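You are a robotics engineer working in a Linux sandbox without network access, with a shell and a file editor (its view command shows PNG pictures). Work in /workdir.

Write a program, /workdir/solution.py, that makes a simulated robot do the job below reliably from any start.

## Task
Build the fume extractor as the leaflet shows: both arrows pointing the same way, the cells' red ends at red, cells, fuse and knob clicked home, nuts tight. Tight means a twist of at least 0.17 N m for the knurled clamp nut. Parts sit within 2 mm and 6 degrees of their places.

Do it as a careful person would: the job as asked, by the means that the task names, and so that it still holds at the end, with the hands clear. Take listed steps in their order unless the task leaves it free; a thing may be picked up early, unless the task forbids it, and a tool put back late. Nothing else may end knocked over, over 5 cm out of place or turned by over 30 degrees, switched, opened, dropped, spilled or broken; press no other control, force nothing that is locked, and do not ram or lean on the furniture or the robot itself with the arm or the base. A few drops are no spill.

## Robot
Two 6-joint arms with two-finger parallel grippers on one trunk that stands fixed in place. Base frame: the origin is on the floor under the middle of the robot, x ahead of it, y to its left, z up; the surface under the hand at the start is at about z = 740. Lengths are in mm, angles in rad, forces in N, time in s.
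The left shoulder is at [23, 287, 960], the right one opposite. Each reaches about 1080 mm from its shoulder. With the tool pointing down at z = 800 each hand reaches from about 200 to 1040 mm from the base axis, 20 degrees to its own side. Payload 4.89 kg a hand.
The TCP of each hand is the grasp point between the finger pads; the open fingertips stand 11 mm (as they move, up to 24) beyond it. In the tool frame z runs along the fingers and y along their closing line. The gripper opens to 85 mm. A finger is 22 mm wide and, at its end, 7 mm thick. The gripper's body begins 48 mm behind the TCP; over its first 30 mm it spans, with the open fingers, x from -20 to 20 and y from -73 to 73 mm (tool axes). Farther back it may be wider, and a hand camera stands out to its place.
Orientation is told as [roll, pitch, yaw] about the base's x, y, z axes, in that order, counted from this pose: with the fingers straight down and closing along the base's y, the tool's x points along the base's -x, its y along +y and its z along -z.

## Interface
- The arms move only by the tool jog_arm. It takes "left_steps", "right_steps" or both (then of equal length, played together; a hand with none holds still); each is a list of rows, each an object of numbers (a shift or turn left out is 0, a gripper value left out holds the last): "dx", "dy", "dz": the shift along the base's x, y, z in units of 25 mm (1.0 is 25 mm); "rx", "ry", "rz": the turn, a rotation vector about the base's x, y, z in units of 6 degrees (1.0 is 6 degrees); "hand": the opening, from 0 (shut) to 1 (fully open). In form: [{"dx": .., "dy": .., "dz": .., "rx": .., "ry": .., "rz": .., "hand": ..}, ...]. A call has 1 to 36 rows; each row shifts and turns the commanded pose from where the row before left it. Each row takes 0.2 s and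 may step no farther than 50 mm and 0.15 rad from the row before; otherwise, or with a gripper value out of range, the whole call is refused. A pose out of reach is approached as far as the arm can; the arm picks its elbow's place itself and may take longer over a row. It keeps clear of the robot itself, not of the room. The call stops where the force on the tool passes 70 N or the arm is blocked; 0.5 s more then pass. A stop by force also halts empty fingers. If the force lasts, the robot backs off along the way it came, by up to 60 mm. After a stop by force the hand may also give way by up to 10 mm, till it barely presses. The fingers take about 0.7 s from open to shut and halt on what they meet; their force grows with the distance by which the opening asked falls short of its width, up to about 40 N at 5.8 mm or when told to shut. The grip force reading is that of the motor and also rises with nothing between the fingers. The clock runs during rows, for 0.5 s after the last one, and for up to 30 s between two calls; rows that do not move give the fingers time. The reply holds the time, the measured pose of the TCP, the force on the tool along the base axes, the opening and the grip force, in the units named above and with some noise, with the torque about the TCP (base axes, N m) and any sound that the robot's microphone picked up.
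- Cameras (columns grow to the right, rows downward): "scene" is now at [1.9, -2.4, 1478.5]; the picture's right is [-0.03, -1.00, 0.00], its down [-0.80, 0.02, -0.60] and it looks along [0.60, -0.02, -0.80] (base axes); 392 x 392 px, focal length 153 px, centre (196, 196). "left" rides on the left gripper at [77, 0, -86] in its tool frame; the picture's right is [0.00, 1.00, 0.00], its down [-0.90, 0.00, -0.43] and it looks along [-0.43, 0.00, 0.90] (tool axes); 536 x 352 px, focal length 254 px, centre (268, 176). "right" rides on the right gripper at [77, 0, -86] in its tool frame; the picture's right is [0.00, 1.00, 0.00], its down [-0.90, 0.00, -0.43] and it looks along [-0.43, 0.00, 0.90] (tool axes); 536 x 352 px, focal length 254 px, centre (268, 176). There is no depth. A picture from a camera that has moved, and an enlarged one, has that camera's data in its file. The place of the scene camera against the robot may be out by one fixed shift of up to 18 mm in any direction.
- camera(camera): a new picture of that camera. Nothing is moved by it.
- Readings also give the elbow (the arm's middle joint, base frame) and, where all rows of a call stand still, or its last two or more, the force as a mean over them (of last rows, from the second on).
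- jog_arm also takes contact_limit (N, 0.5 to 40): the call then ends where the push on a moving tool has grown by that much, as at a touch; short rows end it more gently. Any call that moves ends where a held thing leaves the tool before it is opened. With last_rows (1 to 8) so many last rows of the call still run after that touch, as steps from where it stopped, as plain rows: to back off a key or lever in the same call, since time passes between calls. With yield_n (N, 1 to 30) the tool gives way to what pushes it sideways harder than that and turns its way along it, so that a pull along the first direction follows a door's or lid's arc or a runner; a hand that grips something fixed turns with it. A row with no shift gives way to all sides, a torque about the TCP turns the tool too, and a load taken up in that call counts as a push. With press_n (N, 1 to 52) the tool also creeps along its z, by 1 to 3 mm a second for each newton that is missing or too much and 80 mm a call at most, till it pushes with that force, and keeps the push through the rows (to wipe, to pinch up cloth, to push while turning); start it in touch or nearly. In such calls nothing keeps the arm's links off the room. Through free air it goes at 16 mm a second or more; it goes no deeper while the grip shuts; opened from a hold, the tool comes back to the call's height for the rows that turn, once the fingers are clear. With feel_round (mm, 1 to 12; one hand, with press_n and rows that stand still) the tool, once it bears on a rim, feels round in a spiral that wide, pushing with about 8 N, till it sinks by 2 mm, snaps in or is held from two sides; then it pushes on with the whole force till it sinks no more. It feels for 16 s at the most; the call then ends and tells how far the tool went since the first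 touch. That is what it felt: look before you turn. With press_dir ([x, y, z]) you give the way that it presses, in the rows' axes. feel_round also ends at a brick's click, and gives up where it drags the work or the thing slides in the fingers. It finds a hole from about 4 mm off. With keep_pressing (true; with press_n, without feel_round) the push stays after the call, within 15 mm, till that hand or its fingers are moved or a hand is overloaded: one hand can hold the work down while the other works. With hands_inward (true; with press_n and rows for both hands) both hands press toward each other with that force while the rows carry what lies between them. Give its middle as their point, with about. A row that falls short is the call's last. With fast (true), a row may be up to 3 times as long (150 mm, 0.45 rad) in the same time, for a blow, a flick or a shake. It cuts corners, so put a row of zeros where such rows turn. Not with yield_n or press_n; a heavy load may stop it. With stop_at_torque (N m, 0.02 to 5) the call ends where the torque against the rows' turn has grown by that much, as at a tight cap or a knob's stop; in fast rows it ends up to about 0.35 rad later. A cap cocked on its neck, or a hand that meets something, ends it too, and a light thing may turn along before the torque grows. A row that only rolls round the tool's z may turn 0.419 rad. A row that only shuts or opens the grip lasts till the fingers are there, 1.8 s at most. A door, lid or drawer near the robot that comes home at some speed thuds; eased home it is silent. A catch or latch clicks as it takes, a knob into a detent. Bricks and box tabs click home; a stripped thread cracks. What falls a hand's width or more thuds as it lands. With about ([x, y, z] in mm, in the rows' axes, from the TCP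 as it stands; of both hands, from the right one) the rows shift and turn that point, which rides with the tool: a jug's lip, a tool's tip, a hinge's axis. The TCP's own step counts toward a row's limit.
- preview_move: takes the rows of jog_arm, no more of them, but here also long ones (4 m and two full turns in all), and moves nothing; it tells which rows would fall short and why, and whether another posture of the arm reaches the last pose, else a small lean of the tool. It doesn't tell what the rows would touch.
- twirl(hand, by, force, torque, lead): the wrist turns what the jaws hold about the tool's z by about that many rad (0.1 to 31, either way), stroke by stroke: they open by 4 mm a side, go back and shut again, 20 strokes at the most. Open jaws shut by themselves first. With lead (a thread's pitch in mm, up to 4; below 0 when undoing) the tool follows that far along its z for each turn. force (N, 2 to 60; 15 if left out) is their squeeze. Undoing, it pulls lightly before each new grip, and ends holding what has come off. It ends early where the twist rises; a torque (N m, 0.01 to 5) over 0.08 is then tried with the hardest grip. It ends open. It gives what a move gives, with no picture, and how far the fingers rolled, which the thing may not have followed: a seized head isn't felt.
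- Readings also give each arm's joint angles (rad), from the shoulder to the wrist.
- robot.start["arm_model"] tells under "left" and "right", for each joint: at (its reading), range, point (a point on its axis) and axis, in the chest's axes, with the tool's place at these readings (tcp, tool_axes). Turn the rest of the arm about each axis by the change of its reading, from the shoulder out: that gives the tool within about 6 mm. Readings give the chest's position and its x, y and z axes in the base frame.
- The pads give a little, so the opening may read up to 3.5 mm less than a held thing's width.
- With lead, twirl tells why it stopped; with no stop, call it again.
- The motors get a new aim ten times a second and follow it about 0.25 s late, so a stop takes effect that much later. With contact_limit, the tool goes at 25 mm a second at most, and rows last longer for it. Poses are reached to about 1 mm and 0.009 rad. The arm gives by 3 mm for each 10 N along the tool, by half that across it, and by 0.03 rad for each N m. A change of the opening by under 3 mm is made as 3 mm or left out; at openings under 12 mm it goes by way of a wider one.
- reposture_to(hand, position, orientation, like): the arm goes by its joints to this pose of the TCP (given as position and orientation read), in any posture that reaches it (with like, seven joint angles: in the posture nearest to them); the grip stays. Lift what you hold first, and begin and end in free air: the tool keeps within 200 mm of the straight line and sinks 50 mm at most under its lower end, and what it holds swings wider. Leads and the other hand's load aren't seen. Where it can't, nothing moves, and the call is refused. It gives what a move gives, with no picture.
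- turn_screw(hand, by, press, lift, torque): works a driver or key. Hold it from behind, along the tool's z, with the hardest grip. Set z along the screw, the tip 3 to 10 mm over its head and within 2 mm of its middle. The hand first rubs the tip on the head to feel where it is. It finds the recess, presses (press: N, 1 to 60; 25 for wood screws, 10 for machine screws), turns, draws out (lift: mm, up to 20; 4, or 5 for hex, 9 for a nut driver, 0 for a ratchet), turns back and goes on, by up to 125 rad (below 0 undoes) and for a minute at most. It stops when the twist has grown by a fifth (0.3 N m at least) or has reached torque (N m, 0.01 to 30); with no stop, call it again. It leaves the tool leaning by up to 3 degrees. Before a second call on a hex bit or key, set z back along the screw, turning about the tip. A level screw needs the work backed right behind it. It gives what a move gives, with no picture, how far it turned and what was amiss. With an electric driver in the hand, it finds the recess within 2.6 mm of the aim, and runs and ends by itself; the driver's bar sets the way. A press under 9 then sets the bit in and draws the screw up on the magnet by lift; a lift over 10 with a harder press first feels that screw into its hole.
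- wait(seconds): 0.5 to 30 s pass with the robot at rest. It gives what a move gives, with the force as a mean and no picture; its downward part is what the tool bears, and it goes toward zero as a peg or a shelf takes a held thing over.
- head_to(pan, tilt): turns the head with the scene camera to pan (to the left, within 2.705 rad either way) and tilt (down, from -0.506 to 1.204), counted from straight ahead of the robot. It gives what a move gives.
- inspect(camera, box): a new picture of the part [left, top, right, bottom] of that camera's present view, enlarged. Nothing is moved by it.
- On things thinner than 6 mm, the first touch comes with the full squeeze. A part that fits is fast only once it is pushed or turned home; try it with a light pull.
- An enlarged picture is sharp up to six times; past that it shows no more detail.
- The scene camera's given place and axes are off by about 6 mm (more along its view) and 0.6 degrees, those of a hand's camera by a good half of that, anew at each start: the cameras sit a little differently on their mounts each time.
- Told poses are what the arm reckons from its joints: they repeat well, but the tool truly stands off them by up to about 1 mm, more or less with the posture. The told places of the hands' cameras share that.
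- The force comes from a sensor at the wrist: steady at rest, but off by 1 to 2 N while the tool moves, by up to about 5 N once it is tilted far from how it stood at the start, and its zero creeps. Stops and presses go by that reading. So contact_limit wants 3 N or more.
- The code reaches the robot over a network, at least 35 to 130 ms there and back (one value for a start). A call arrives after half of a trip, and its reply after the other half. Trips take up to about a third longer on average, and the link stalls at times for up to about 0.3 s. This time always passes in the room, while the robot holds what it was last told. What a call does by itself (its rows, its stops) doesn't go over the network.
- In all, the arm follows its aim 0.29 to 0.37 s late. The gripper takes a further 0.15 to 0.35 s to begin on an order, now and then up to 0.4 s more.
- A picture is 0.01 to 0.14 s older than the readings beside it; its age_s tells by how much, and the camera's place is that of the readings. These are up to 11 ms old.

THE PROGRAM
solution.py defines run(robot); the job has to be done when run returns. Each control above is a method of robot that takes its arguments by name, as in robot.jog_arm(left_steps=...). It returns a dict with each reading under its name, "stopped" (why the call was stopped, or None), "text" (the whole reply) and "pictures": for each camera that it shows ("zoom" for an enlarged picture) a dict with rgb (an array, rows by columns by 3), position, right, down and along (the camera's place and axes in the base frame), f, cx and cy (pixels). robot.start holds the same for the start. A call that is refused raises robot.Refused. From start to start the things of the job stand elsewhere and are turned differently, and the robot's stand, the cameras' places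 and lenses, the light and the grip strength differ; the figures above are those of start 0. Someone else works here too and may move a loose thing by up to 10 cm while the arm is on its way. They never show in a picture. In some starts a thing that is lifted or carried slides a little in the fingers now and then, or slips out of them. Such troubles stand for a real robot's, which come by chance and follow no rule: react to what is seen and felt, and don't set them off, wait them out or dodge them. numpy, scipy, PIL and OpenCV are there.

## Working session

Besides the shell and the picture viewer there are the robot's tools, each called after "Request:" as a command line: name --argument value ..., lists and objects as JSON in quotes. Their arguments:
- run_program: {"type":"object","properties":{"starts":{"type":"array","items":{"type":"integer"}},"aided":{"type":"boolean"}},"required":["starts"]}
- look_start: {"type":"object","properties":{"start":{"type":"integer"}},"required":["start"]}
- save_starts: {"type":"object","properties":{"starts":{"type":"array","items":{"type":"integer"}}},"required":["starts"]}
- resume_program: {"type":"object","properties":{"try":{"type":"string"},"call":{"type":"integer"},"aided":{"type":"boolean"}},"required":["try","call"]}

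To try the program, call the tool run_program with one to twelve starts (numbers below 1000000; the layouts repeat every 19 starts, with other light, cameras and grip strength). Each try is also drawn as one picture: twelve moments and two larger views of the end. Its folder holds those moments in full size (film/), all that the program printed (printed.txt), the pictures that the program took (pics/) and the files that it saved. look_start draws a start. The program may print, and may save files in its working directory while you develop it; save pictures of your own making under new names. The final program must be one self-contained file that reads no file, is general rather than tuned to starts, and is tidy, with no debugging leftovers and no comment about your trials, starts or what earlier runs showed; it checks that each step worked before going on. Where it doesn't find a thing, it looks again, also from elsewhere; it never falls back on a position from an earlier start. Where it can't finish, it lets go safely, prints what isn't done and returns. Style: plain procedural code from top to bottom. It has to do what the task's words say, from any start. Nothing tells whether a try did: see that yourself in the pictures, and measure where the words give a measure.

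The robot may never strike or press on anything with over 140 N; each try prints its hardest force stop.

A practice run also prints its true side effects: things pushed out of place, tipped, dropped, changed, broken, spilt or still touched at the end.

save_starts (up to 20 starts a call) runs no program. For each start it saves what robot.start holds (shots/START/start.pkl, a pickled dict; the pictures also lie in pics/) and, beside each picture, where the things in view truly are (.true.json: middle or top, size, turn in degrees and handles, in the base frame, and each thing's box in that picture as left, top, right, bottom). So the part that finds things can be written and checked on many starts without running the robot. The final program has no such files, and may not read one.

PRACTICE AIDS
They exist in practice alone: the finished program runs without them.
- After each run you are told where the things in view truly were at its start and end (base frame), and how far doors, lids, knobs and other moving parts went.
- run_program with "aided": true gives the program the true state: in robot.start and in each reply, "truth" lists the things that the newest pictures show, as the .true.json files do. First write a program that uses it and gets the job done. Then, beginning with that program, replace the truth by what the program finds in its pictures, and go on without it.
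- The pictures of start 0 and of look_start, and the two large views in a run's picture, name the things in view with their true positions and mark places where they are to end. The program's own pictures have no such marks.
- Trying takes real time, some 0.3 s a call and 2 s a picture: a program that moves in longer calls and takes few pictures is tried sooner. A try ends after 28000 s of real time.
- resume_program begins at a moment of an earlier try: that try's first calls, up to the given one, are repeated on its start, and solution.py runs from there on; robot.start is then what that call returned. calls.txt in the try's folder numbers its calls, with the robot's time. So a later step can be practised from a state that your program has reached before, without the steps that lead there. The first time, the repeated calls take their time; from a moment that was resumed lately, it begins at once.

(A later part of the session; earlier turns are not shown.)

```bash
cd /workdir && cat src/e_room.py
```

```text
# ---------------------------------------------------------------- what is in the way

MAP_CORNER, MAP_SIZE, REACHES = np.array([-480, -700]), (900, 1400), np.array([0, 1, 2, 3, 4, 6, 9])
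SHARED, SIDE_WALL, BACK_WALL = 330.0, 735.0, 330.0  # how far from the board's middle an arm may go: across, outward, ahead
SHOULDER = 275.0  # how near it may come to the other arm's first axis
LINK_SKIN = 50 * np.r_[ring(1, 0, sides=10), ring(0.7, -0.7, sides=8), [-Z]]


def things(without=None):
    """The models and poses of all that is known to lie about."""
    return [(HOUSING, S.housing), (FIXTURES, S.board), (LEAFLET, S.board)] + [
        (part.kind.model, part.T) for part in S.parts if part is not without and part.T is not None]


def map_cell(points):
    cell = np.round(np.asarray(points)[..., :2] - S.board[:2, 3] - MAP_CORNER).astype(int)
    return np.clip(cell[..., 0], 0, MAP_SIZE[0] - 1), np.clip(cell[..., 1], 0, MAP_SIZE[1] - 1)


def map_places(x, y):
    return np.stack(np.meshgrid(x, y, indexing="ij"), -1) + S.board[:2, 3] + MAP_CORNER


def table_height():
    return S.board[2, 3] - BOARD


def obstacles(without=None):
    """The height of everything, millimetre by millimetre, and the greatest height within each of the reaches."""
    heights = S.cloth + np.float32(table_height())
    for model, T in things(without):
        for corners, planes in zip(model.corners, model.planes):
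            corners, normals = carry(T, corners), planes[:, :3] @ T[:3, :3].T
            x, y = map_cell(corners)
            covered = np.zeros((np.ptp(x) + 1, np.ptp(y) + 1), np.uint8)
            cv2.fillConvexPoly(covered, cv2.convexHull(np.c_[y - y.min(), x - x.min()].astype(np.int32)), 1)
            up = normals[:, 2] > 0.2
            places = map_places(np.arange(x.min(), x.max() + 1), np.arange(y.min(), y.max() + 1))
            tops = ((normals @ T[:3, 3] - planes[:, 3])[up] - places @ normals[up, :2].T) / normals[up, 2]
            region = heights[x.min():x.max() + 1, y.min():y.max() + 1]
            np.maximum(region, covered * np.minimum(tops.min(2, initial=9999), corners[:, 2].max()), out=region)
    return np.array([cv2.dilate(heights, cv2.getStructuringElement(cv2.MORPH_ELLIPSE, (2 * r + 1,) * 2)) for r in REACHES])


def clearance(room, points):
    """About how near the points come to anything, up to the largest reach; below 0 if they are inside."""
    x, y = map_cell(points)
    above = (points[:, 2] - room[:, x, y]).min(1)
    return min(above[0], REACHES[-1], np.hypot(REACHES[:-1], np.maximum(above[1:], 0)).min())


def arm_clearance(room, hand, T, width):
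    """The clearance of the gripper's body and the arm's links; below 0 also where the arm cannot or may not go."""
    arm = posture(hand, T)
    if not arm.good:
        return -1.0
    spine = np.vstack([np.linspace(a, b, 2 + int(np.linalg.norm(b - a) / 30)) for a, b in arm.links])
    points = np.r_[carry(T, gripper(width).body), (spine[:, None] + LINK_SKIN).reshape(-1, 3)]
    outward = SIDE[hand] * (points[:, 1] - S.board[1, 3])
    if outward.min() < -SHARED or outward.max() > SIDE_WALL or points[:, 0].max() > S.board[0, 3] + BACK_WALL:
        return -1.0
    return min(clearance(room, points), np.linalg.norm((points - shoulder_of(OTHER[hand]))[:, :2], axis=1).min() - SHOULDER)


def in_free_air(room, hand, T, width, load=np.zeros((0, 3))):
    lower = shift(z=-8) @ T
    return arm_clearance(room, hand, lower, width) > 5 and clearance(room, carry(lower, np.r_[gripper(width).fingers, load])) > 8


def fly(hand, goal, width=None, rest=0):
    """Takes the tool to the goal: straight up as far as needed, across, and straight down. Tells whether it got there."""
    room, start, widest = obstacles(), tool(hand), max(jaws(hand), round(width or 0))
    load = np.zeros((0, 3)) if S.held is None else carry(inv(S.held.G), S.held.kind.crust)
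    lowest = min(start[2, 3], goal[2, 3])
    for level in np.arange(lowest, max(lowest + 1, table_height() + 300), 15):
        up, over = (shift(z=max(0, level - T[2, 3])) @ T for T in (start, goal))
        if all(in_free_air(room, hand, T, widest, load) for T in [up] + between(hand, up, over, 20)):
            break
    if up[2, 3] > start[2, 3] and move(hand, up, stride=30):
        return False
    stopped = move(hand, over, width=width, rest=rest if over[2, 3] == goal[2, 3] else 0)
    if not stopped and over[2, 3] > goal[2, 3]:
        stopped = move(hand, goal, stride=25, rest=rest)
    return not stopped and np.linalg.norm((tool(hand) - goal)[:3, 3]) < 4


def park(hand):
    """Takes the hand aside, to where its camera looks at the housing."""
    fly(hand, aimed(carry(S.board, 70 * Z), 650, -68 * SIDE[hand], 35), FULL_OPENING, rest=2)


def travel(hand, goal, width=None, rest=0):
    """Makes this the working hand, and takes it to the goal."""
    if S.working != hand:
        park(S.working)
        S.working = hand
    return fly(hand, goal, width, rest)


def approach(hand, goal, width=None):
    """Travels to the goal, the last of the way down slowly and ready to stop at a touch."""
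    return travel(hand, shift(z=35) @ goal, width) and not move(hand, goal, stride=5, rest=2, contact_limit=10)


# ---------------------------------------------------------------- taking pictures

def view_of(camera, shot):
    rgb = np.asarray(shot["rgb"])
    R = Rotation.from_matrix(np.stack([shot["right"], shot["down"], shot["along"]], 1)).as_matrix()
    smooth = cv2.GaussianBlur((rgb * S.gain[camera]).astype(np.float32), (0, 0), 0.7)
    blinds = [(gripper(jaws(OTHER[camera])).whole, tool(OTHER[camera]), 1.0), (gripper(jaws(camera)).blind, tool(camera), 1.0)]
    return SimpleNamespace(camera=camera, rgb=rgb, smooth=smooth, told=frame(shot["position"], R), f=shot["f"],
                           middle=np.array([shot["cx"], shot["cy"]]), blinds=blinds, grain=3.0, maps={})


def viewpoint(hand, T):
    """Where a picture would be taken from with the tool at T."""
    shot = S.robot.start["pictures"][hand]
    return SimpleNamespace(camera=hand, rgb=shot["rgb"], told=T @ CAMERA, f=shot["f"], middle=np.array([shot["cx"], shot["cy"]]),
                           blinds=[(gripper(jaws(hand)).blind, T, 1.0)])


def picture(hand, points=None, border=0.0):
    """A new view from a hand's camera, enlarged round the points and a border (mm) if there are any."""
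    if points is None:
        shot = call("camera", camera=hand)["pictures"][hand]
    else:
        wide = viewpoint(hand, tool(hand))
        size = np.array(wide.rgb.shape[1::-1])
        pixels = np.clip(project(wide, np.vstack([points + border * step for step in (X, -X, Y, -Y, Z, -Z)])), 0, size)
        span = size * np.clip((np.ptp(pixels, axis=0) / size).max(), 1 / 6, 1)
        corner = np.clip((pixels.min(0) + pixels.max(0) - span) / 2, 0, size - span)
        shot = call("inspect", camera=hand, box=np.r_[corner, corner + span].tolist())["pictures"]["zoom"]
    R = np.stack([shot["right"], shot["down"], shot["along"]], 1)
    S.offset[hand] = (frame(shot["position"], R) @ inv(CAMERA))[:3, 3] - reading(hand, "position")
    return view_of(hand, shot)


def aimed(point, distance, yaw, tilt=0.0):
    """The tool's pose that puts a point a little above the middle of the picture, clear of the fingers."""
    T = turn(Z, yaw) @ turn(Y, -tilt) @ DOWN
    return frame(point - carry(T @ CAMERA, (0, -0.07 * distance, distance))) @ T


def hand_for(point):
    """The hand on the point's side, or the working one if the point is near the middle."""
    aside = point[1] - S.board[1, 3]
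    return S.working if abs(aside) < 100 else "left" if aside > 0 else "right"


def look_at(part):
    """Two close views of the part's place, from well apart directions."""
    point, size = carry(part.T, part.kind.middle), part.kind.size
    hand, room, others, views, used = hand_for(point), obstacles(), things(part), [], []
    spots = point + 0.3 * size * np.r_[ring(1, 0, sides=6), [Z]]
    for _ in range(2):
        options = []
        for yaw, tilt, distance in itertools.product(range(-150, 151, 30), (0, 15), (150 + size, 210 + size)):
            T = aimed(point, distance, yaw, tilt)
            if all(abs(yaw - other) >= 60 for other in used) and in_free_air(room, hand, T, jaws(hand)):
                shown = len(unhidden(viewpoint(hand, T), spots, np.arange(len(spots)), others))
                swing = abs(abs(yaw - used[-1]) - 90) if used else abs(yaw)
                options.append((swing - 30 * shown + distance - tilt, yaw, T))
        if not options:
            break
        _, yaw, T = min(options, key=lambda option: option[0])
        used.append(yaw)
        travel(hand, T, rest=2)
        views.append(picture(hand, spots, 0.45 * size + 8))
    return views


# ---------------------------------------------------------------- finding the housing and truing the cameras

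def biggest_blob(mask):
    count, labels, stats, middles = cv2.connectedComponentsWithStats(mask.astype(np.uint8))
    return middles[1 + stats[1:, cv2.CC_STAT_AREA].argmax()] if count > 1 else None


def pads_seen(hand):
    """The pose of the hand's own pads in its camera."""
    pads = gripper(opening(hand)).pads
    view = picture(hand, carry(tool(hand), pads.hull), 9)
    view.blinds = []
    rough = match(pads, [("black", *skin(pads.corners[0])), ("black", *skin(pads.corners[1]))], tool(hand), [view], 1.2, (6, 6, 6))[1]
    found = fit(pads, rough, [view], (4, 4, 4, 0.4, 0.4, 0.4), (2, 1.2, 0.7, 0.5))
    return SimpleNamespace(seen=inv(eye_of(view)) @ found.T, told=view.told, support=found.support)


def housing_in(view, step, slack):
    """Fits the housing to the view, from about where it was; with a step (mm), after a search round that place."""
    others = things()[1:] + ([] if S.held is None else [(S.held.kind.model, held_pose())])
    rough = match(HOUSING, (), S.housing, [view], step, (4, 4, 4), others)[1] if step else S.housing
    found = fit(HOUSING, rough, [view], slack, (2.5, 1.5, 1, 0.6), others)
    return SimpleNamespace(T=found.T, seen=inv(eye_of(view)) @ found.T, told=view.told, support=found.support)


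def check_housing():
    """Measures the housing's small play anew with the working hand's camera. Tells whether it is still there."""
    S.housing = S.sites[S.working]
    view = picture(S.working, carry(S.housing, HOUSING.hull), 10)
    found = housing_in(view, 0, (0.07, 0.07, 0.05, 0.02, 0.02, 0.04))
    if found.support < 0.55:
        moved = housing_in(view, 1.0, (2, 2, 0.05, 0.02, 0.02, 1))
        if moved.support > max(0.45, found.support + 0.1):
            found, S.sites = moved, {hand: moved.T @ inv(S.housing) @ site for hand, site in S.sites.items()}
    if found.support > 0.25:
        S.housing = found.T
    return found.support > 0.25


def side_views(points):
    """The waiting hand's view of the points, set right by where it shows the housing."""
    view = picture(OTHER[S.working], np.r_[points, carry(S.housing, HOUSING.hull)], 6)
    found = housing_in(view, 1.5, (3, 3, 3, 0.3, 0.3, 0.3))
    view.told = S.housing @ inv(found.T) @ view.told
    return [view] if found.support > 0.25 else []


def true_camera(hand, pads, sightings):
    """Sets the camera's mount so that it sees the pads on the hand, and the housing in one place from everywhere."""
    ray = axes(5 * Z, Y, 5 * Z - CAMERA[:3, 3])

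    def errors(x):
        mount, housing = nudge(x[:6]), S.housing @ nudge(x[6:])
        rows = [x[:6] / (5, 5, 5, 0.008, 0.008, 0.008)]
        rows += [difference(inv(ray) @ CAMERA @ mount @ p.seen @ ray) / (0.1, 0.1, 0.6, 0.01, 0.01, 0.01) for p in pads]
        rows += [difference(inv(housing) @ s.told @ mount @ s.seen) / (0.5, 0.5, 0.6, 0.003, 0.003, 0.002) for s in sightings]
        return np.concatenate(rows)

    x = least_squares(errors, np.zeros(12), loss="soft_l1", x_scale=np.tile(np.repeat([1, 0.005], 3), 2)).x
    MOUNT[hand] = nudge(x[:6])
    S.housing = S.sites[hand] = S.housing @ nudge(x[6:])
    S.board = S.housing @ shift(z=-FEET)
```

```bash
cd /workdir && cat src/f_start.py
```

```text
def find_housing():
    """The housing's pose, if a hand's camera shows it from where it is."""
    paint = [("orange", *skin(HOUSING.corners[0])), ("black", *skin(HOUSING.corners[1]))]
    for view in sorted((picture(hand) for hand in SIDE), key=lambda view: -tint(view, "orange").sum()):
        pixel = biggest_blob(cv2.morphologyEx(tint(view, "orange"), cv2.MORPH_OPEN, np.ones((3, 3))))
        if pixel is not None:
            place = on_level(view, pixel, TABLE + 30) - 20 * Z
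            rough = [match(HOUSING, paint, frame(place) @ turn(Z, yaw), [view], 5, (9, 9, 2)) for yaw in range(0, 360, 6)]
            T = match(HOUSING, paint, max(rough, key=lambda r: r[0])[1], [view], 2, (3, 3, 4))[1]
            found = fit(HOUSING, T, [view], (5, 5, 5, 0.5, 0.5, 3))
            if found.support > 0.25:
                return found.T
    return None


def wake(robot):
    S.robot, S.now, S.working, S.held, S.parts, S.misses, S.clicks = robot, robot.start, "right", None, [], [], 0
    S.offset, S.sites = {hand: np.zeros(3) for hand in SIDE}, {}
    S.cloth = np.zeros(MAP_SIZE, np.float32)
    S.gain = {hand: 190 / np.median(np.reshape(robot.start["pictures"][hand]["rgb"][:200], (-1, 3)), 0) for hand in SIDE}
    MOUNT.update({hand: np.eye(4) for hand in SIDE})


def get_ready():
    """Finds the housing and trues both cameras on it. Tells whether that worked."""
    pads = {hand: [pads_seen(hand)] for hand in SIDE}
    S.housing = S.board = np.eye(4)
    for hand in SIDE:
        true_camera(hand, pads[hand], [])
    found = find_housing()
    for ahead, aside in ((560, 180), (460, 260), (660, 260)):
        if found is None:
            for hand in SIDE:
                move(hand, shift(ahead, SIDE[hand] * aside, TABLE + 380) @ DOWN, rest=2)
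            found = find_housing()
    if found is None:
        return False
    S.housing = S.board = found
    for hand in SIDE:
        sightings = []
        for yaw, tilt in ((-90, 0), (-45, 15), (0, 0), (45, 15), (90, 0)):
            goal = aimed(carry(S.housing, 30 * Z), 240, yaw, tilt)
            if in_free_air(obstacles(), hand, goal, 85) and travel(hand, goal, rest=3):
                sightings.append(housing_in(picture(hand, carry(S.housing, HOUSING.hull), 10), 2.0, (3, 3, 3, 1, 1, 1)))
        sightings = [sighting for sighting in sightings if sighting.support > 0.3]
        if len(sightings) < 2:
            return False
        pads[hand].append(pads_seen(hand))
        true_camera(hand, [p for p in pads[hand] if p.support > 0.3], sightings)
    return True


# ---------------------------------------------------------------- finding the loose parts

LOOKOUTS = [(10, -170, 70), (-110, 0, 0), (10, 170, -70), (-190, -200, -20), (-190, 200, 20),
            (50, 0, 110), (50, 0, -110), (60, 280, 10), (60, -280, -10), (-260, 0, 90)]
SEARCH_ORDER = [CELL, CARBON, DUST, COVER, FAN, KNOB, FUSE, NUT, PLEATED, GUARD]
SURE, FAIR, POOR = 0.7, 0.5, 0.3  # how well a find agrees with the pictures


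def loose_parts():
    return [part for part in S.parts if not part.built]


def lose(part, last):
    """Notes that it is no longer known where the part is."""
    part.T, part.worth, part.last = None, 0.0, last


def silhouette(view, models, grow=2):
    """Where the view shows these models."""
    mask, eye = np.zeros(view.rgb.shape[:2], np.uint8), inv(eye_of(view))
    for model, T, *_ in models:
        for corners in model.corners:
            corners = carry(T, corners)
            if carry(eye, corners)[:, 2].min() > 5:
                cv2.fillConvexPoly(mask, cv2.convexHull(np.clip(project(view, corners), -9999, 9999).astype(np.int32)), 1)
    return cv2.dilate(mask, np.ones((2 * grow + 1,) * 2)) > 0


def cloth_in(view):
    """Large coloured patches that are no part of the kit."""
    mask = (tint(view, "cloth") > tint(view, "blue")) & ~silhouette(view, things() + view.blinds)
    width = int(view.f * 22 / (view.told[2, 3] - table_height()))
    seeds = cv2.erode(mask.astype(np.uint8), np.ones((width, width))) > 0
    labels = cv2.connectedComponents(cv2.morphologyEx(mask.astype(np.uint8), cv2.MORPH_OPEN, np.ones((5, 5))))[1]
    return np.isin(labels, labels[seeds]) & (labels > 0)


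def map_cloth(views):
    """Notes where cloth lies about, as heaps that rise from their edges."""
    places = map_places(np.arange(0, MAP_SIZE[0], 2), np.arange(0, MAP_SIZE[1], 2))
    points = np.dstack([places, np.full(places.shape[:2], table_height() + 3)])
    yes, no = np.zeros((2, *places.shape[:2]), bool)
    for view in views:
        pixels = project(view, points)
        shown = inside(view, pixels) & (sample(silhouette(view, things()[2:] + view.blinds).astype(np.uint8), pixels) == 0)
        cloth = sample(cloth_in(view).astype(np.uint8), pixels) > 0
        yes, no = yes | shown & cloth, no | shown & ~cloth
    inward = 2 * cv2.distanceTransform((yes & ~no).astype(np.uint8), cv2.DIST_L2, 3)
    S.cloth = cv2.resize(np.minimum(1.3 * inward, 75), MAP_SIZE[::-1])


def lying_at(kind, rests, origin, ray, heights):
    """The poses in which the part might lie with its middle on a line that runs down from the origin:
    on what is under its middle, and on what it would meet first."""
    middles = origin + ray * np.arange(1200.0)[:, None]
    middles, poses = middles[middles[:, 2] < table_height() + 150], []
    for rest in rests:
        points = carry(rest, kind.crust - kind.middle)
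        under = np.argmax(middles[:, 2] + points[:, 2].min() < heights[map_cell(middles)] + 1)
        swept = middles[under::-4, None] + points
        back = 4 * np.flatnonzero((swept[..., 2] < heights[map_cell(swept)]).any(1)).max(initial=0)
        poses += [frame(middles[under] - up * ray) @ rest @ frame(-kind.middle) for up in (0, back)[:1 + (back > 15)]]
    return poses


def edge_on(kind, T, view):
    """Whether this is a plate seen from its edge, when any rib looks like it."""
    return bool(kind.thick) and abs(T[:3, 1] @ unit(T[:3, 3] - view.told[:3, 3])) < 0.3


def taken(point, within):
    """Whether a known part has its middle near the point."""
    return any(np.linalg.norm(carry(part.T, part.kind.middle) - point) < within for part in S.parts if part.T is not None)


def missed(kind, T):
    """Whether a close look has found no such part there."""
    return any(other is kind and np.linalg.norm(point - carry(T, kind.middle)) < 10 for other, point in S.misses)


def free_berths(kind):
    """The poses that a part has in those of the board's places for it which hold no known part."""
    return [S.board @ T for T in kind.berths if not taken(carry(S.board @ T, kind.middle), 20)]


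def in_sight(view, points):
    """The share of the points that lie in the picture and behind no gripper."""
    return len(unhidden(view, points, np.arange(len(points)), ())) / len(points)


def unexplained(kind, view, depth):
    """Where the view shows nothing known that could be taken for such a part.
    depth: 0 leaves out the housing, 1 only its dark electrics when a nut is looked for, 2 nothing of it."""
    alike, covers = ([thing for thing in things() if thing[0] is other.model] for other in (kind, COVER))
    known = silhouette(view, [*alike, (LEAFLET, S.board), *view.blinds]) | (cv2.dilate(np.uint8(cloth_in(view)), np.ones((5, 5))) > 0)
    if kind in (CELL, FUSE, CARBON, DUST):
        return ~known
    housing = [(HOUSING, S.housing)] if depth == 0 else [(ELECTRICS, S.housing)] if depth == 1 and kind is NUT else []
    return ~known & (~silhouette(view, things()[3:] + housing) | (silhouette(view, covers, 0) & (depth > 0)))


def signs_of(kind, view, depth, width):
    """How much each place of the view stands out like a part this wide: by colour, by darkness or by edges."""
    free = unexplained(kind, view, depth)

    def blurred(image, share):
        return cv2.GaussianBlur(np.float32(image * free), (0, 0), share * width)

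    if kind is NUT:
        inner, outer = (blurred(np.log(view.smooth.max(2) + 5), share) / (blurred(1, share) + 1e-3) for share in (0.25, 0.6))
        return (outer - inner) * blurred(1, 0.25) ** 2 * tint(view, "dark")
    if kind not in (GUARD, PLEATED):
        return blurred(tint(view, kind.paint[0][0]), 0.25) - blurred(tint(view, kind.paint[0][0]), 0.6)
    free &= ~silhouette(view, [(RAISED, S.board)], 3)
    edges = np.array([blurred(np.clip(facing, 0, None), 0.35) for facing in edge_maps(view, 1)])
    return 4 * np.minimum(edges[:4], edges[4:]).max(0)


def likely_poses(kind, view, depth, fallen, room):
    """Sets of rough poses to try: where such a part was last or is kept, then the places where the view suggests one."""
    width = kind.size * view.f / (view.told[2, 3] - table_height())
    signs, peaks = signs_of(kind, view, depth, width), []
    lasts = [part.last for part in loose_parts() if part.kind is kind and part.last is not None]
    yield from ([T] for T in lasts + free_berths(kind))
    for v, u in np.argwhere((signs > 0.03) & (signs == cv2.dilate(signs, np.ones((int(0.6 * width),) * 2)))):
        place = on_level(view, (u + 0.5, v + 0.5), table_height() + 15)
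        x, y, _ = carry(inv(S.board), place)
        away = min((np.linalg.norm(place[:2] - T[:2, 3]) for T in lasts), default=0)
        if -410 < x < 220 and abs(y) < 450:
            peaks.append((signs[v, u] * np.exp(-(away / 300) ** 2), (u + 0.5, v + 0.5)))
    for _, pixel in sorted(peaks, reverse=True)[:0 if kind.thick and not lasts and not depth else 5]:
        poses = lying_at(kind, kind.tumbles if fallen else kind.rests, *sight(view, pixel), room[0])
        yield [T for T in poses if not edge_on(kind, T, view)] or poses


def resting(kind, T, view, room):
    """One view tells little of distance: slides the pose along the line of sight till the part rests on something, and rates it there."""
    points, floor = carry(T, kind.crust), cv2.erode(room[0], np.ones((5, 5)))
    ray = unit(carry(T, kind.middle) - eye_of(view)[:3, 3])
    for slide in sorted(range(-90, 91), key=abs):
        x, y = map_cell(points + slide * ray)
        heights = points[:, 2] + slide * ray[2]
        if np.mean(heights < floor[x, y] - 0.5) < 0.04 and (heights - room[2, x, y]).min() < 0.5:
            break
    level = frame(kind.middle, T[:3, :3].T)
    found = settle(kind, frame(slide * ray) @ T, [view], things(), (2, 2, 0.1, 3, 3, 3), (1.5, 1, 0.6), level)
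    found.worth *= min(1.0, in_sight(view, carry(found.T, kind.crust)) / 0.9) ** 3
    return found


def seek(kind, view, depth, fallen):
    """Tries to recognise the doubtful parts of a kind in enlarged pictures of the likely places; if fallen, in any pose."""
    parts = [part for part in loose_parts() if part.kind is kind and part.worth < SURE]
    finds = [SimpleNamespace(T=part.T, worth=part.worth) for part in parts if part.T is not None]
    for part in parts:
        part.T, part.worth = None, 0.0
    room = obstacles()
    for poses in likely_poses(kind, view, depth, fallen, room):
        middle, coarse = carry(poses[0], kind.middle), fallen and len(poses) > 1
        spots = middle + kind.size / 4 * box(-1, 1, -1, 1, -0.7, 0.7)
        sure = [np.linalg.norm(carry(found.T, kind.middle) - middle) for found in finds if found.worth >= SURE]
        if len(sure) >= len(parts):
            break
        if min(sure, default=99) > 14 and in_sight(view, spots) == 1 and not taken(middle, 8):
            close = picture(view.camera, spots, (0.85 if coarse else 0.5) * kind.size + 8)
            fits = [resting(kind, found.T, close, room) for found in recognise(kind, poses, [close], things(), 6, coarse)]
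            for found in fits:
                found.worth /= 1 + edge_on(kind, found.T, view)
            if len(poses) == 1:
                fits.append(resting(kind, poses[0], close, room))
            finds.append(best_of(fits))
    for found in sorted(finds, key=lambda found: -found.worth):
        if parts and not missed(kind, found.T) and not taken(carry(found.T, kind.middle), 12):
            if found.worth > FAIR:
                part = parts.pop(0)
                part.T, part.worth = found.T, found.worth
            elif found.worth > POOR:
                S.guesses.append((found.worth, kind, found.T))


def survey(wanted):
    """Looks for all loose parts anew; for those of the wanted kind, from as many places as it takes."""
    views, S.guesses = [], []
    fallen = any(part.kind is wanted and part.last is not None for part in loose_parts())
    for part in loose_parts():
        lose(part, part.last if part.T is None else part.T)
    for count, (x, y, yaw) in enumerate(LOOKOUTS):
        doubtful = [part.kind for part in loose_parts() if part.worth < (SURE if count < 3 else FAIR)]
        kinds = [kind for kind in SEARCH_ORDER if (count < 5 or kind is wanted) and kind in doubtful]
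        point = carry(S.board, (x, y, 0))
        hand, goal = hand_for(point), aimed(point, 380, yaw, -10)
        if (kinds or count < 3) and posture(hand, goal).good and travel(hand, goal, FULL_OPENING, rest=2):
            views.append(picture(hand))
            for kind in kinds:
                anyhow = kind is wanted and (fallen or count >= 5)
                seek(kind, views[-1], (anyhow or count >= 3) + (count >= 5), anyhow)
        if count == 2:
            map_cloth(views)
    guesses = sorted((guess for guess in S.guesses if guess[1] is wanted), key=lambda guess: -guess[0])
    for _, _, T in guesses[:4]:
        missing = [part for part in loose_parts() if part.T is None and part.kind is wanted]
        if missing and not missed(wanted, T):
            missing[0].T = T
            study(missing[0], FAIR)
    if not guesses:
        S.misses.clear()


def steadied(kind, T):
    """The pose of a small part, set level if it is so within what can be measured."""
    up = max((side * T[:3, k] for side in (-1, 1) for k in range(3)), key=lambda axis: axis[2])
    if kind.size > 30 or angle(up, Z) > 2.5:
        return T
    return about(carry(T, kind.middle), nudge(np.r_[0, 0, 0, np.cross(up, Z)]), T)


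def sound(kind, fits, room):
    """The best of the fits, those counting half that sink into something or float."""
    floor = cv2.erode(room[0] - S.cloth, np.ones((15, 15)))
    for found in fits:
        points = carry(found.T, kind.crust)
        x, y = map_cell(points)
        found.worth /= 1 + ((points[:, 2] - floor[x, y]).min() < -4 or (points[:, 2] - room[3, x, y]).min() > 5)
    return best_of(fits)


def study(part, least):
    """Measures the part from close by. Tells whether it is there, with at least this agreement."""
    kind, others, first, room = part.kind, things(part), part.T, obstacles(part)
    for _ in range(2):
        middle, views = carry(part.T, kind.middle), look_at(part)
        if not views:
            break
        found = sound(kind, [settle(kind, part.T, views, others)] + recognise(kind, [part.T], views, others, 3), room)
        for rests in (kind.rests, kind.tumbles):
            if rests is kind.rests or found.worth < 0.6:
                rough = lying_at(kind, rests, middle + 200 * Z, -Z, room[0]) + [shift(z=up) @ part.T for up in (-12, 12, 24)]
                other = sound(kind, recognise(kind, rough, views, others, 5, rests is kind.tumbles), room)
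                found = other if other.worth > found.worth + 0.03 else found
        part.T, part.worth = steadied(kind, found.T), found.worth
        if found.worth < POOR or found.worth > 0.8 or np.linalg.norm(carry(part.T, kind.middle) - middle) < 5:
            break
    T, worth = part.T, part.worth
    lose(part, first if part.last is None else part.last)
    if not views or worth < least or taken(carry(T, kind.middle), 8):
        S.misses.append((kind, carry(first, kind.middle)))
        return False
    part.T, part.worth, part.last = T, worth, T
    return True
```

```bash
cd /workdir && cat src/g_plan.py
```

```text
# ---------------------------------------------------------------- choosing how to take a part and set it down

BACK = 14.0  # how far the fingers go in and out along their length
PUSH = hold(np.zeros(3), X, -Z, 0)[0]


def levelled(kind, T):
    """The pose of a lying round part, rolled so that its x axis is level."""
    if kind.round_about is None or kind is NUT or abs(T[2, :3] @ kind.round_about) > 0.7:
        return T
    return min((T @ turn(kind.round_about, degrees) for degrees in range(180)), key=lambda rolled: abs(rolled[2, 0]))


def variants(kind, T):
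    return [T @ same for same in kind.alike]


def best_reach(room, hand, poses, way, shorts):
    """The easiest of the part's poses to have the hand at, with the fingers shut on it and open beside it.
    shorts: how far above that pose the hand may stay."""
    options, best = [], SimpleNamespace(cost=np.inf)
    for P in poses:
        T = P @ way.G
        arm = posture(hand, T) if T[2, 2] < -np.cos(np.radians(63)) else None
        if arm is not None and arm.good and posture(hand, shift(z=70) @ T).good:
            camera_low = max(0.0, -T[2, 0])
            cost = angle(T[:3, 2], -Z) / 8 + 6 * camera_low + arm.angles[3] ** 2 / 2 + max(0.0, arm.span - 700) / 25
            options.append((cost, P, T))
    for cost, P, T in sorted(options, key=lambda option: option[0]):
        if cost + 2 >= best.cost:
            break
        for short, gap in itertools.product(shorts, (6, 4, 2.5)):
            at, wide = shift(z=short) @ T, max(12, round(way.width + 2 * gap)) if way.width else 0
            total = cost + 2 * short + 6 - gap
            if total + 2 >= best.cost:
                continue
            fingers = np.r_[gripper(round(way.width)).fingers, gripper(wide).fingers]
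            if clearance(room, carry(at, fingers)) < 0.2:
                continue
            beside = min(clearance(room, carry(shift(z=3) @ at, fingers)),
                         clearance(room, carry(at @ shift(z=-BACK), gripper(wide).fingers)))
            body = min(arm_clearance(room, hand, pose, wide) for pose in (at, at @ shift(z=-BACK)))
            total += 7 / np.clip(beside, 0.1, 3.5) + max(0.0, 6 - body)
            if beside > 0.5 and body >= 2 and total < best.cost:
                best = SimpleNamespace(cost=total, P=P, short=short, wide=wide)
    return best


def spare_holds(kind, T):
    """All manner of holds on a part as it lies at T, good only for moving it to a better place."""
    holds, up, points = [], T[2, :3], kind.crust - kind.middle
    for closing in (X, Y, Z):
        across, ahead = points @ closing, unit(np.cross(closing, up))
        if abs(closing @ up) > 0.6 or np.ptp(across) > 70:
            continue
        high, half = np.cross(ahead, closing), np.abs(points @ ahead).max()
        faces = [kind.crust[side * across > (side * across).max() - 0.3] for side in (-1, 1)]
        ground, height = kind.middle + (points @ high).min() * high, np.ptp(points @ high)
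        rises = (1.3,) if height < 8 else (1.3, height / 3, height - 8)
        for degrees, side, along, rise in itertools.product((0, 30, 55), (-1, 1), np.linspace(6 - half, half + 16, 7), rises):
            for way in leaning(ground + rise * high + side * along * ahead, closing, high, side * ahead, degrees,
                               np.ptp(across), degrees / 6, height < 8):
                tip = way.G @ shift(z=fingertip(way.width))
                pressed = [p[(np.abs(p[:, 0]) < PAD_HALF - 1) & (p[:, 2] < -0.5) & (p[:, 2] > -35)]
                           for p in (carry(inv(tip), face) for face in faces)]
                if all(len(p) > 1 and np.ptp(p, axis=0).max() > 3.5 for p in pressed):
                    lever = np.vstack(pressed).mean(0) - carry(inv(tip), kind.middle)
                    way.cost, way.give = way.cost + np.hypot(lever[0], lever[2]), 0
                    holds.append(way)
    return sorted(holds, key=lambda way: way.cost)


def best_plan(part, poses, goals, shorts, holds):
    """The best hand and hold for bringing the part from one of its like poses to one of the goals, or None."""
    room, best, least = obstacles(part), None, np.inf
    for way, hand in itertools.product(holds, SIDE):
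        cost = way.cost + 2 * (S.working != hand) + 6 * sum(way is failed for failed in part.failed)
        if cost + 7 < least:
            take = best_reach(room, hand, poses, way, range(way.give + 1))
            cost += take.cost
            if cost + 4 < least:
                cost += best_reach(room, hand, goals, way, shorts).cost
                if cost < least:
                    best, least = SimpleNamespace(cost=cost, hand=hand, way=way, take=take), cost
    return best


def free_place(part):
    """A roomy place on the table in front of the board, in easy reach of both arms."""
    space = cv2.distanceTransform((obstacles(part)[0] < table_height() + 1).astype(np.uint8), cv2.DIST_L2, 3)
    places = carry(S.board, [(x, y, -BOARD) for x in (-230, -260, -290) for y in range(-200, 201, 25)])
    return max(places, key=lambda place: min(space[map_cell(place)], 75) - 0.1 * np.linalg.norm(place[:2] - (480, 0)))


def resting_poses(part, up):
    """Poses in which a part can be set down with this axis up. On its side, its top is to point away from the robot."""
    kind = part.kind
    if kind.thick and up is Z:
        return [T for berth in free_berths(kind) for T in variants(kind, berth)]
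    rest = upright(up) @ frame(-kind.middle)
    place = frame(free_place(part) - Z * carry(rest, kind.model.hull)[:, 2].min())
    yaws = (0,) if up is kind.round_about else range(120, 241, 30) if up is X else range(0, 360, 30)
    return [T for yaw in yaws for T in variants(kind, place @ turn(Z, yaw) @ rest)]


# ---------------------------------------------------------------- taking, holding and letting go

def grips(hand, width):
    return max(1.2, width - 4.5) < reading(hand, "opening") < width + 2.5


def close_in(hand, grasp, way, wide):
    """Brings the open fingers round the part; for a flat part, till they are just clear of the ground."""
    move(hand, grasp @ shift(z=-BACK), stride=10)
    if not way.low:
        return not move(hand, grasp, stride=3, rest=2, contact_limit=6) or np.linalg.norm((tool(hand) - grasp)[:3, 3]) < 2
    growth = fingertip(way.width) - fingertip(wide)
    touch = grasp @ shift(z=growth)
    if move(hand, shift(z=2) @ touch, stride=3, rest=2, contact_limit=8):
        return False
    move(hand, shift(z=-5) @ touch, stride=0.5, contact_limit=3)
    move(hand, shift(z=0.6) @ tool(hand) @ shift(z=-growth), rest=1)
    return True


def take(part, plan):
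    """Picks the part up. Where it has been moved meanwhile, or is missed, the hand comes away empty."""
    hand, way, kind, lifted = plan.hand, plan.way, part.kind, shift(z=plan.take.short)
    if not approach(hand, lifted @ plan.take.P @ way.G @ shift(z=-BACK - 6), plan.take.wide):
        return False
    view = picture(hand, carry(part.T, kind.model.hull), 8)
    level = frame(kind.middle, plan.take.P[:3, :3].T)
    found = settle(kind, plan.take.P, [view], things(part), (1, 1, 0.3, 0.3, 0.3, 1), pivot=level)
    if found.worth < 0.4 * part.worth:
        return False
    if close_in(hand, lifted @ found.T @ way.G, way, plan.take.wide):
        set_grip(hand, 0)
    if not grips(hand, way.width):
        let_go(plan.take.wide)
        return False
    G = inv(found.T) @ tool(hand)
    S.held = SimpleNamespace(kind=kind, hand=hand, width=way.width, G=G @ shift(y=inv(G)[1] @ [*kind.middle, 1]))
    lose(part, found.T)
    return not move(hand, shift(z=22) @ tool(hand), stride=6) and grips(hand, way.width)


def check_hold():
    """Measures in new pictures how the part sits in the fingers. Tells whether it is still there."""
    held, kind, hand = S.held, S.held.kind, S.held.hand
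    if not grips(hand, held.width):
        return False
    hull, others = carry(held_pose(), kind.model.hull), things()
    views = [picture(hand, hull, 9)] + side_views(hull)
    pads = tool(hand) @ shift(z=fingertip(held.width) - 5)
    slid = [about(pads[:3, 3], turn(pads[:3, 1], degrees), held_pose()) for degrees in range(-24, 25, 4)]
    rough = max((match(kind.model, kind.paint, T, views, 1.2, (8, 0, 8), others, pads[:3, :3]) for T in slid), key=lambda r: r[0])[1]
    kept, moved = (settle(kind, T, views, others, play * np.array([1, 0.4, 1, 0.6, 2.5, 0.6]), pivot=inv(T) @ pads)
                   for T, play in ((held_pose(), 0.4), (rough, 1.5)))
    found = moved if moved.worth > kept.worth + 0.02 else kept
    if found.worth > 0.2:
        held.G = inv(found.T) @ tool(hand)
    return found.worth > 0.2


def let_go(wide):
    S.held = None
    set_grip(S.working, wide)
    move(S.working, tool(S.working) @ shift(z=-BACK), stride=7)


def put_down(part):
    """Sets down whatever is in the fingers, the right way up if the hand can manage that."""
    held, hand, kind = S.held, S.held.hand, part.kind
    set_grip(hand, 0)
    room, wide = obstacles(), min(FULL_OPENING, opening(hand) + 12)
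    if reading(hand, "opening") > 1.2:
        for up in kind.ups:
            reach = best_reach(room, hand, resting_poses(part, up), held, range(0, 12, 2))
            if reach.cost < np.inf and travel(hand, shift(z=40) @ reach.P @ held.G):
                wide = max(reach.wide, opening(hand) + 5)
                break
        else:
            travel(hand, frame(free_place(part) + 80 * Z - held_pose()[:3, 3]) @ tool(hand))
        points = carry(held_pose(), kind.crust)
        gap = (points[:, 2] - room[0][map_cell(points)]).min() if up is not Z or not kind.thick else 40
        if gap < 7 or not move(hand, shift(z=6 - gap) @ tool(hand), stride=5, rest=2, contact_limit=8):
            move(hand, shift(z=-14) @ tool(hand), stride=1, contact_limit=3)
    points = carry(held_pose(), kind.crust)
    fall = 0 if grips(hand, held.width) else (points[:, 2] - room[0][map_cell(points)]).min()
    part.T = part.last = shift(z=-fall) @ held_pose()
    let_go(wide)


def best_shove(part, hand):
    """The way to slide the part to where it has the most room, or None: pushed from the side, or, a plate, drawn by its top."""
    room, crowded, fingers = obstacles(part), obstacles(), gripper(0).fingers
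    flat = part.kind.thick and abs(part.T[2, 1]) > 0.8
    points, floor = carry(shift(z=3 if flat else 1.5) @ part.T, part.kind.crust), cv2.erode(room[0], np.ones((3, 3)))
    foot = np.r_[points.mean(0)[:2], points[:, 2].min()]
    spaces = [cv2.distanceTransform((room[0] < level).astype(np.uint8), cv2.DIST_L2, 3) for level in (foot[2], foot[2] + 40)]
    ways = [(False, 0), (False, -6), (False, 6)] + ([(True, 0)] if flat else [])
    options = []
    for heading, spin, (drawn, aside) in itertools.product(spins(Z, 24), spins(Z, 4), ways):
        way = heading[:3, 0]
        back = ((points - foot) @ way).min()
        spots = [shift(z=up) for up in range(2, 50, 3)] if drawn else [shift(back - gap, aside) for gap in (8, 10, 13)]
        starts = (frame(foot) @ heading @ spot @ spin @ PUSH.G for spot in spots)
        start = next((T for T in starts if clearance(crowded, carry(T, fingers)) > 1.2), None)
        for length in range(0, 0 if start is None else 30 if drawn else 60, 5):
            T, moved = frame(length * way) @ start, points + length * way
            if ((moved[:, 2] < floor[map_cell(moved)]).any() or (floor[map_cell(moved.mean(0))] < floor[map_cell(foot)] - 2 and not drawn)
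                    or clearance(room, carry(T, fingers)) < 1 or arm_clearance(room, hand, T, 0) < 2):
                break
            gain = sum(min(space[map_cell(moved)].min(), most) for space, most in zip(spaces, (25, 45)))
            cost = length / 20 + abs(aside) / 3 + abs(posture(hand, T).angles[3]) + 3 * drawn
            options += [SimpleNamespace(worth=gain - cost, start=start, way=length * way, drawn=drawn)] * (length >= 10)
    return max(options, key=lambda option: option.worth, default=None)


def shove(part):
    """Slides a part that the fingers cannot get round into the open. Tells whether it found a way."""
    hand = hand_for(part.T[:3, 3])
    plan = best_shove(part, hand)
    if plan is not None and approach(hand, plan.start, 0):
        if plan.drawn:
            move(hand, shift(z=-12) @ plan.start, stride=1, contact_limit=3)
            move(hand, frame(plan.way) @ tool(hand), stride=2, press_n=4, press_dir=[0, 0, -1])
        else:
            move(hand, frame(plan.way) @ plan.start, stride=2, contact_limit=5)
        part.T = frame((tool(hand) - plan.start)[:3, 3] * (1, 1, 0)) @ part.T
        move(hand, frame(BACK * Z - 3 * unit(plan.way) * (not plan.drawn)) @ tool(hand), stride=7)
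    return plan is not None


def moving_plan(part):
    """A plan for setting the part down in the open, as near to the right way up as can be, or None."""
    kind, T = part.kind, levelled(part.kind, part.T)
    for spare, up in itertools.product((False, True), kind.ups):
        poses, holds = ([T], spare_holds(kind, T)) if spare else (variants(kind, T), kind.holds)
        plan = best_plan(part, poses, resting_poses(part, up), range(3), holds)
        if plan is not None:
            return plan
    return None


def in_the_way(part):
    """A loose neighbour without which the part could be moved, or None."""
    for other in loose_parts():
        T = other.T
        if other is not part and T is not None and cdist(carry(T, other.kind.crust), carry(part.T, part.kind.crust)).min() < 40:
            other.T = None
            plan = moving_plan(part)
            other.T = T
            if plan is not None:
                return other
    return None


def rearrange(part):
    """Turns over or moves a part that cannot be built in from where it lies, or else its neighbour. Tells whether it found a way."""
    moved, plan = part, moving_plan(part)
    if plan is None:
        moved = in_the_way(part)
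        plan = moving_plan(moved) if moved is not None and study(moved, FAIR) else None
    if plan is None:
        return shove(part)
    if not take(moved, plan):
        moved.failed.append(plan.way)
    if S.held is not None:
        put_down(moved)
    return True
```

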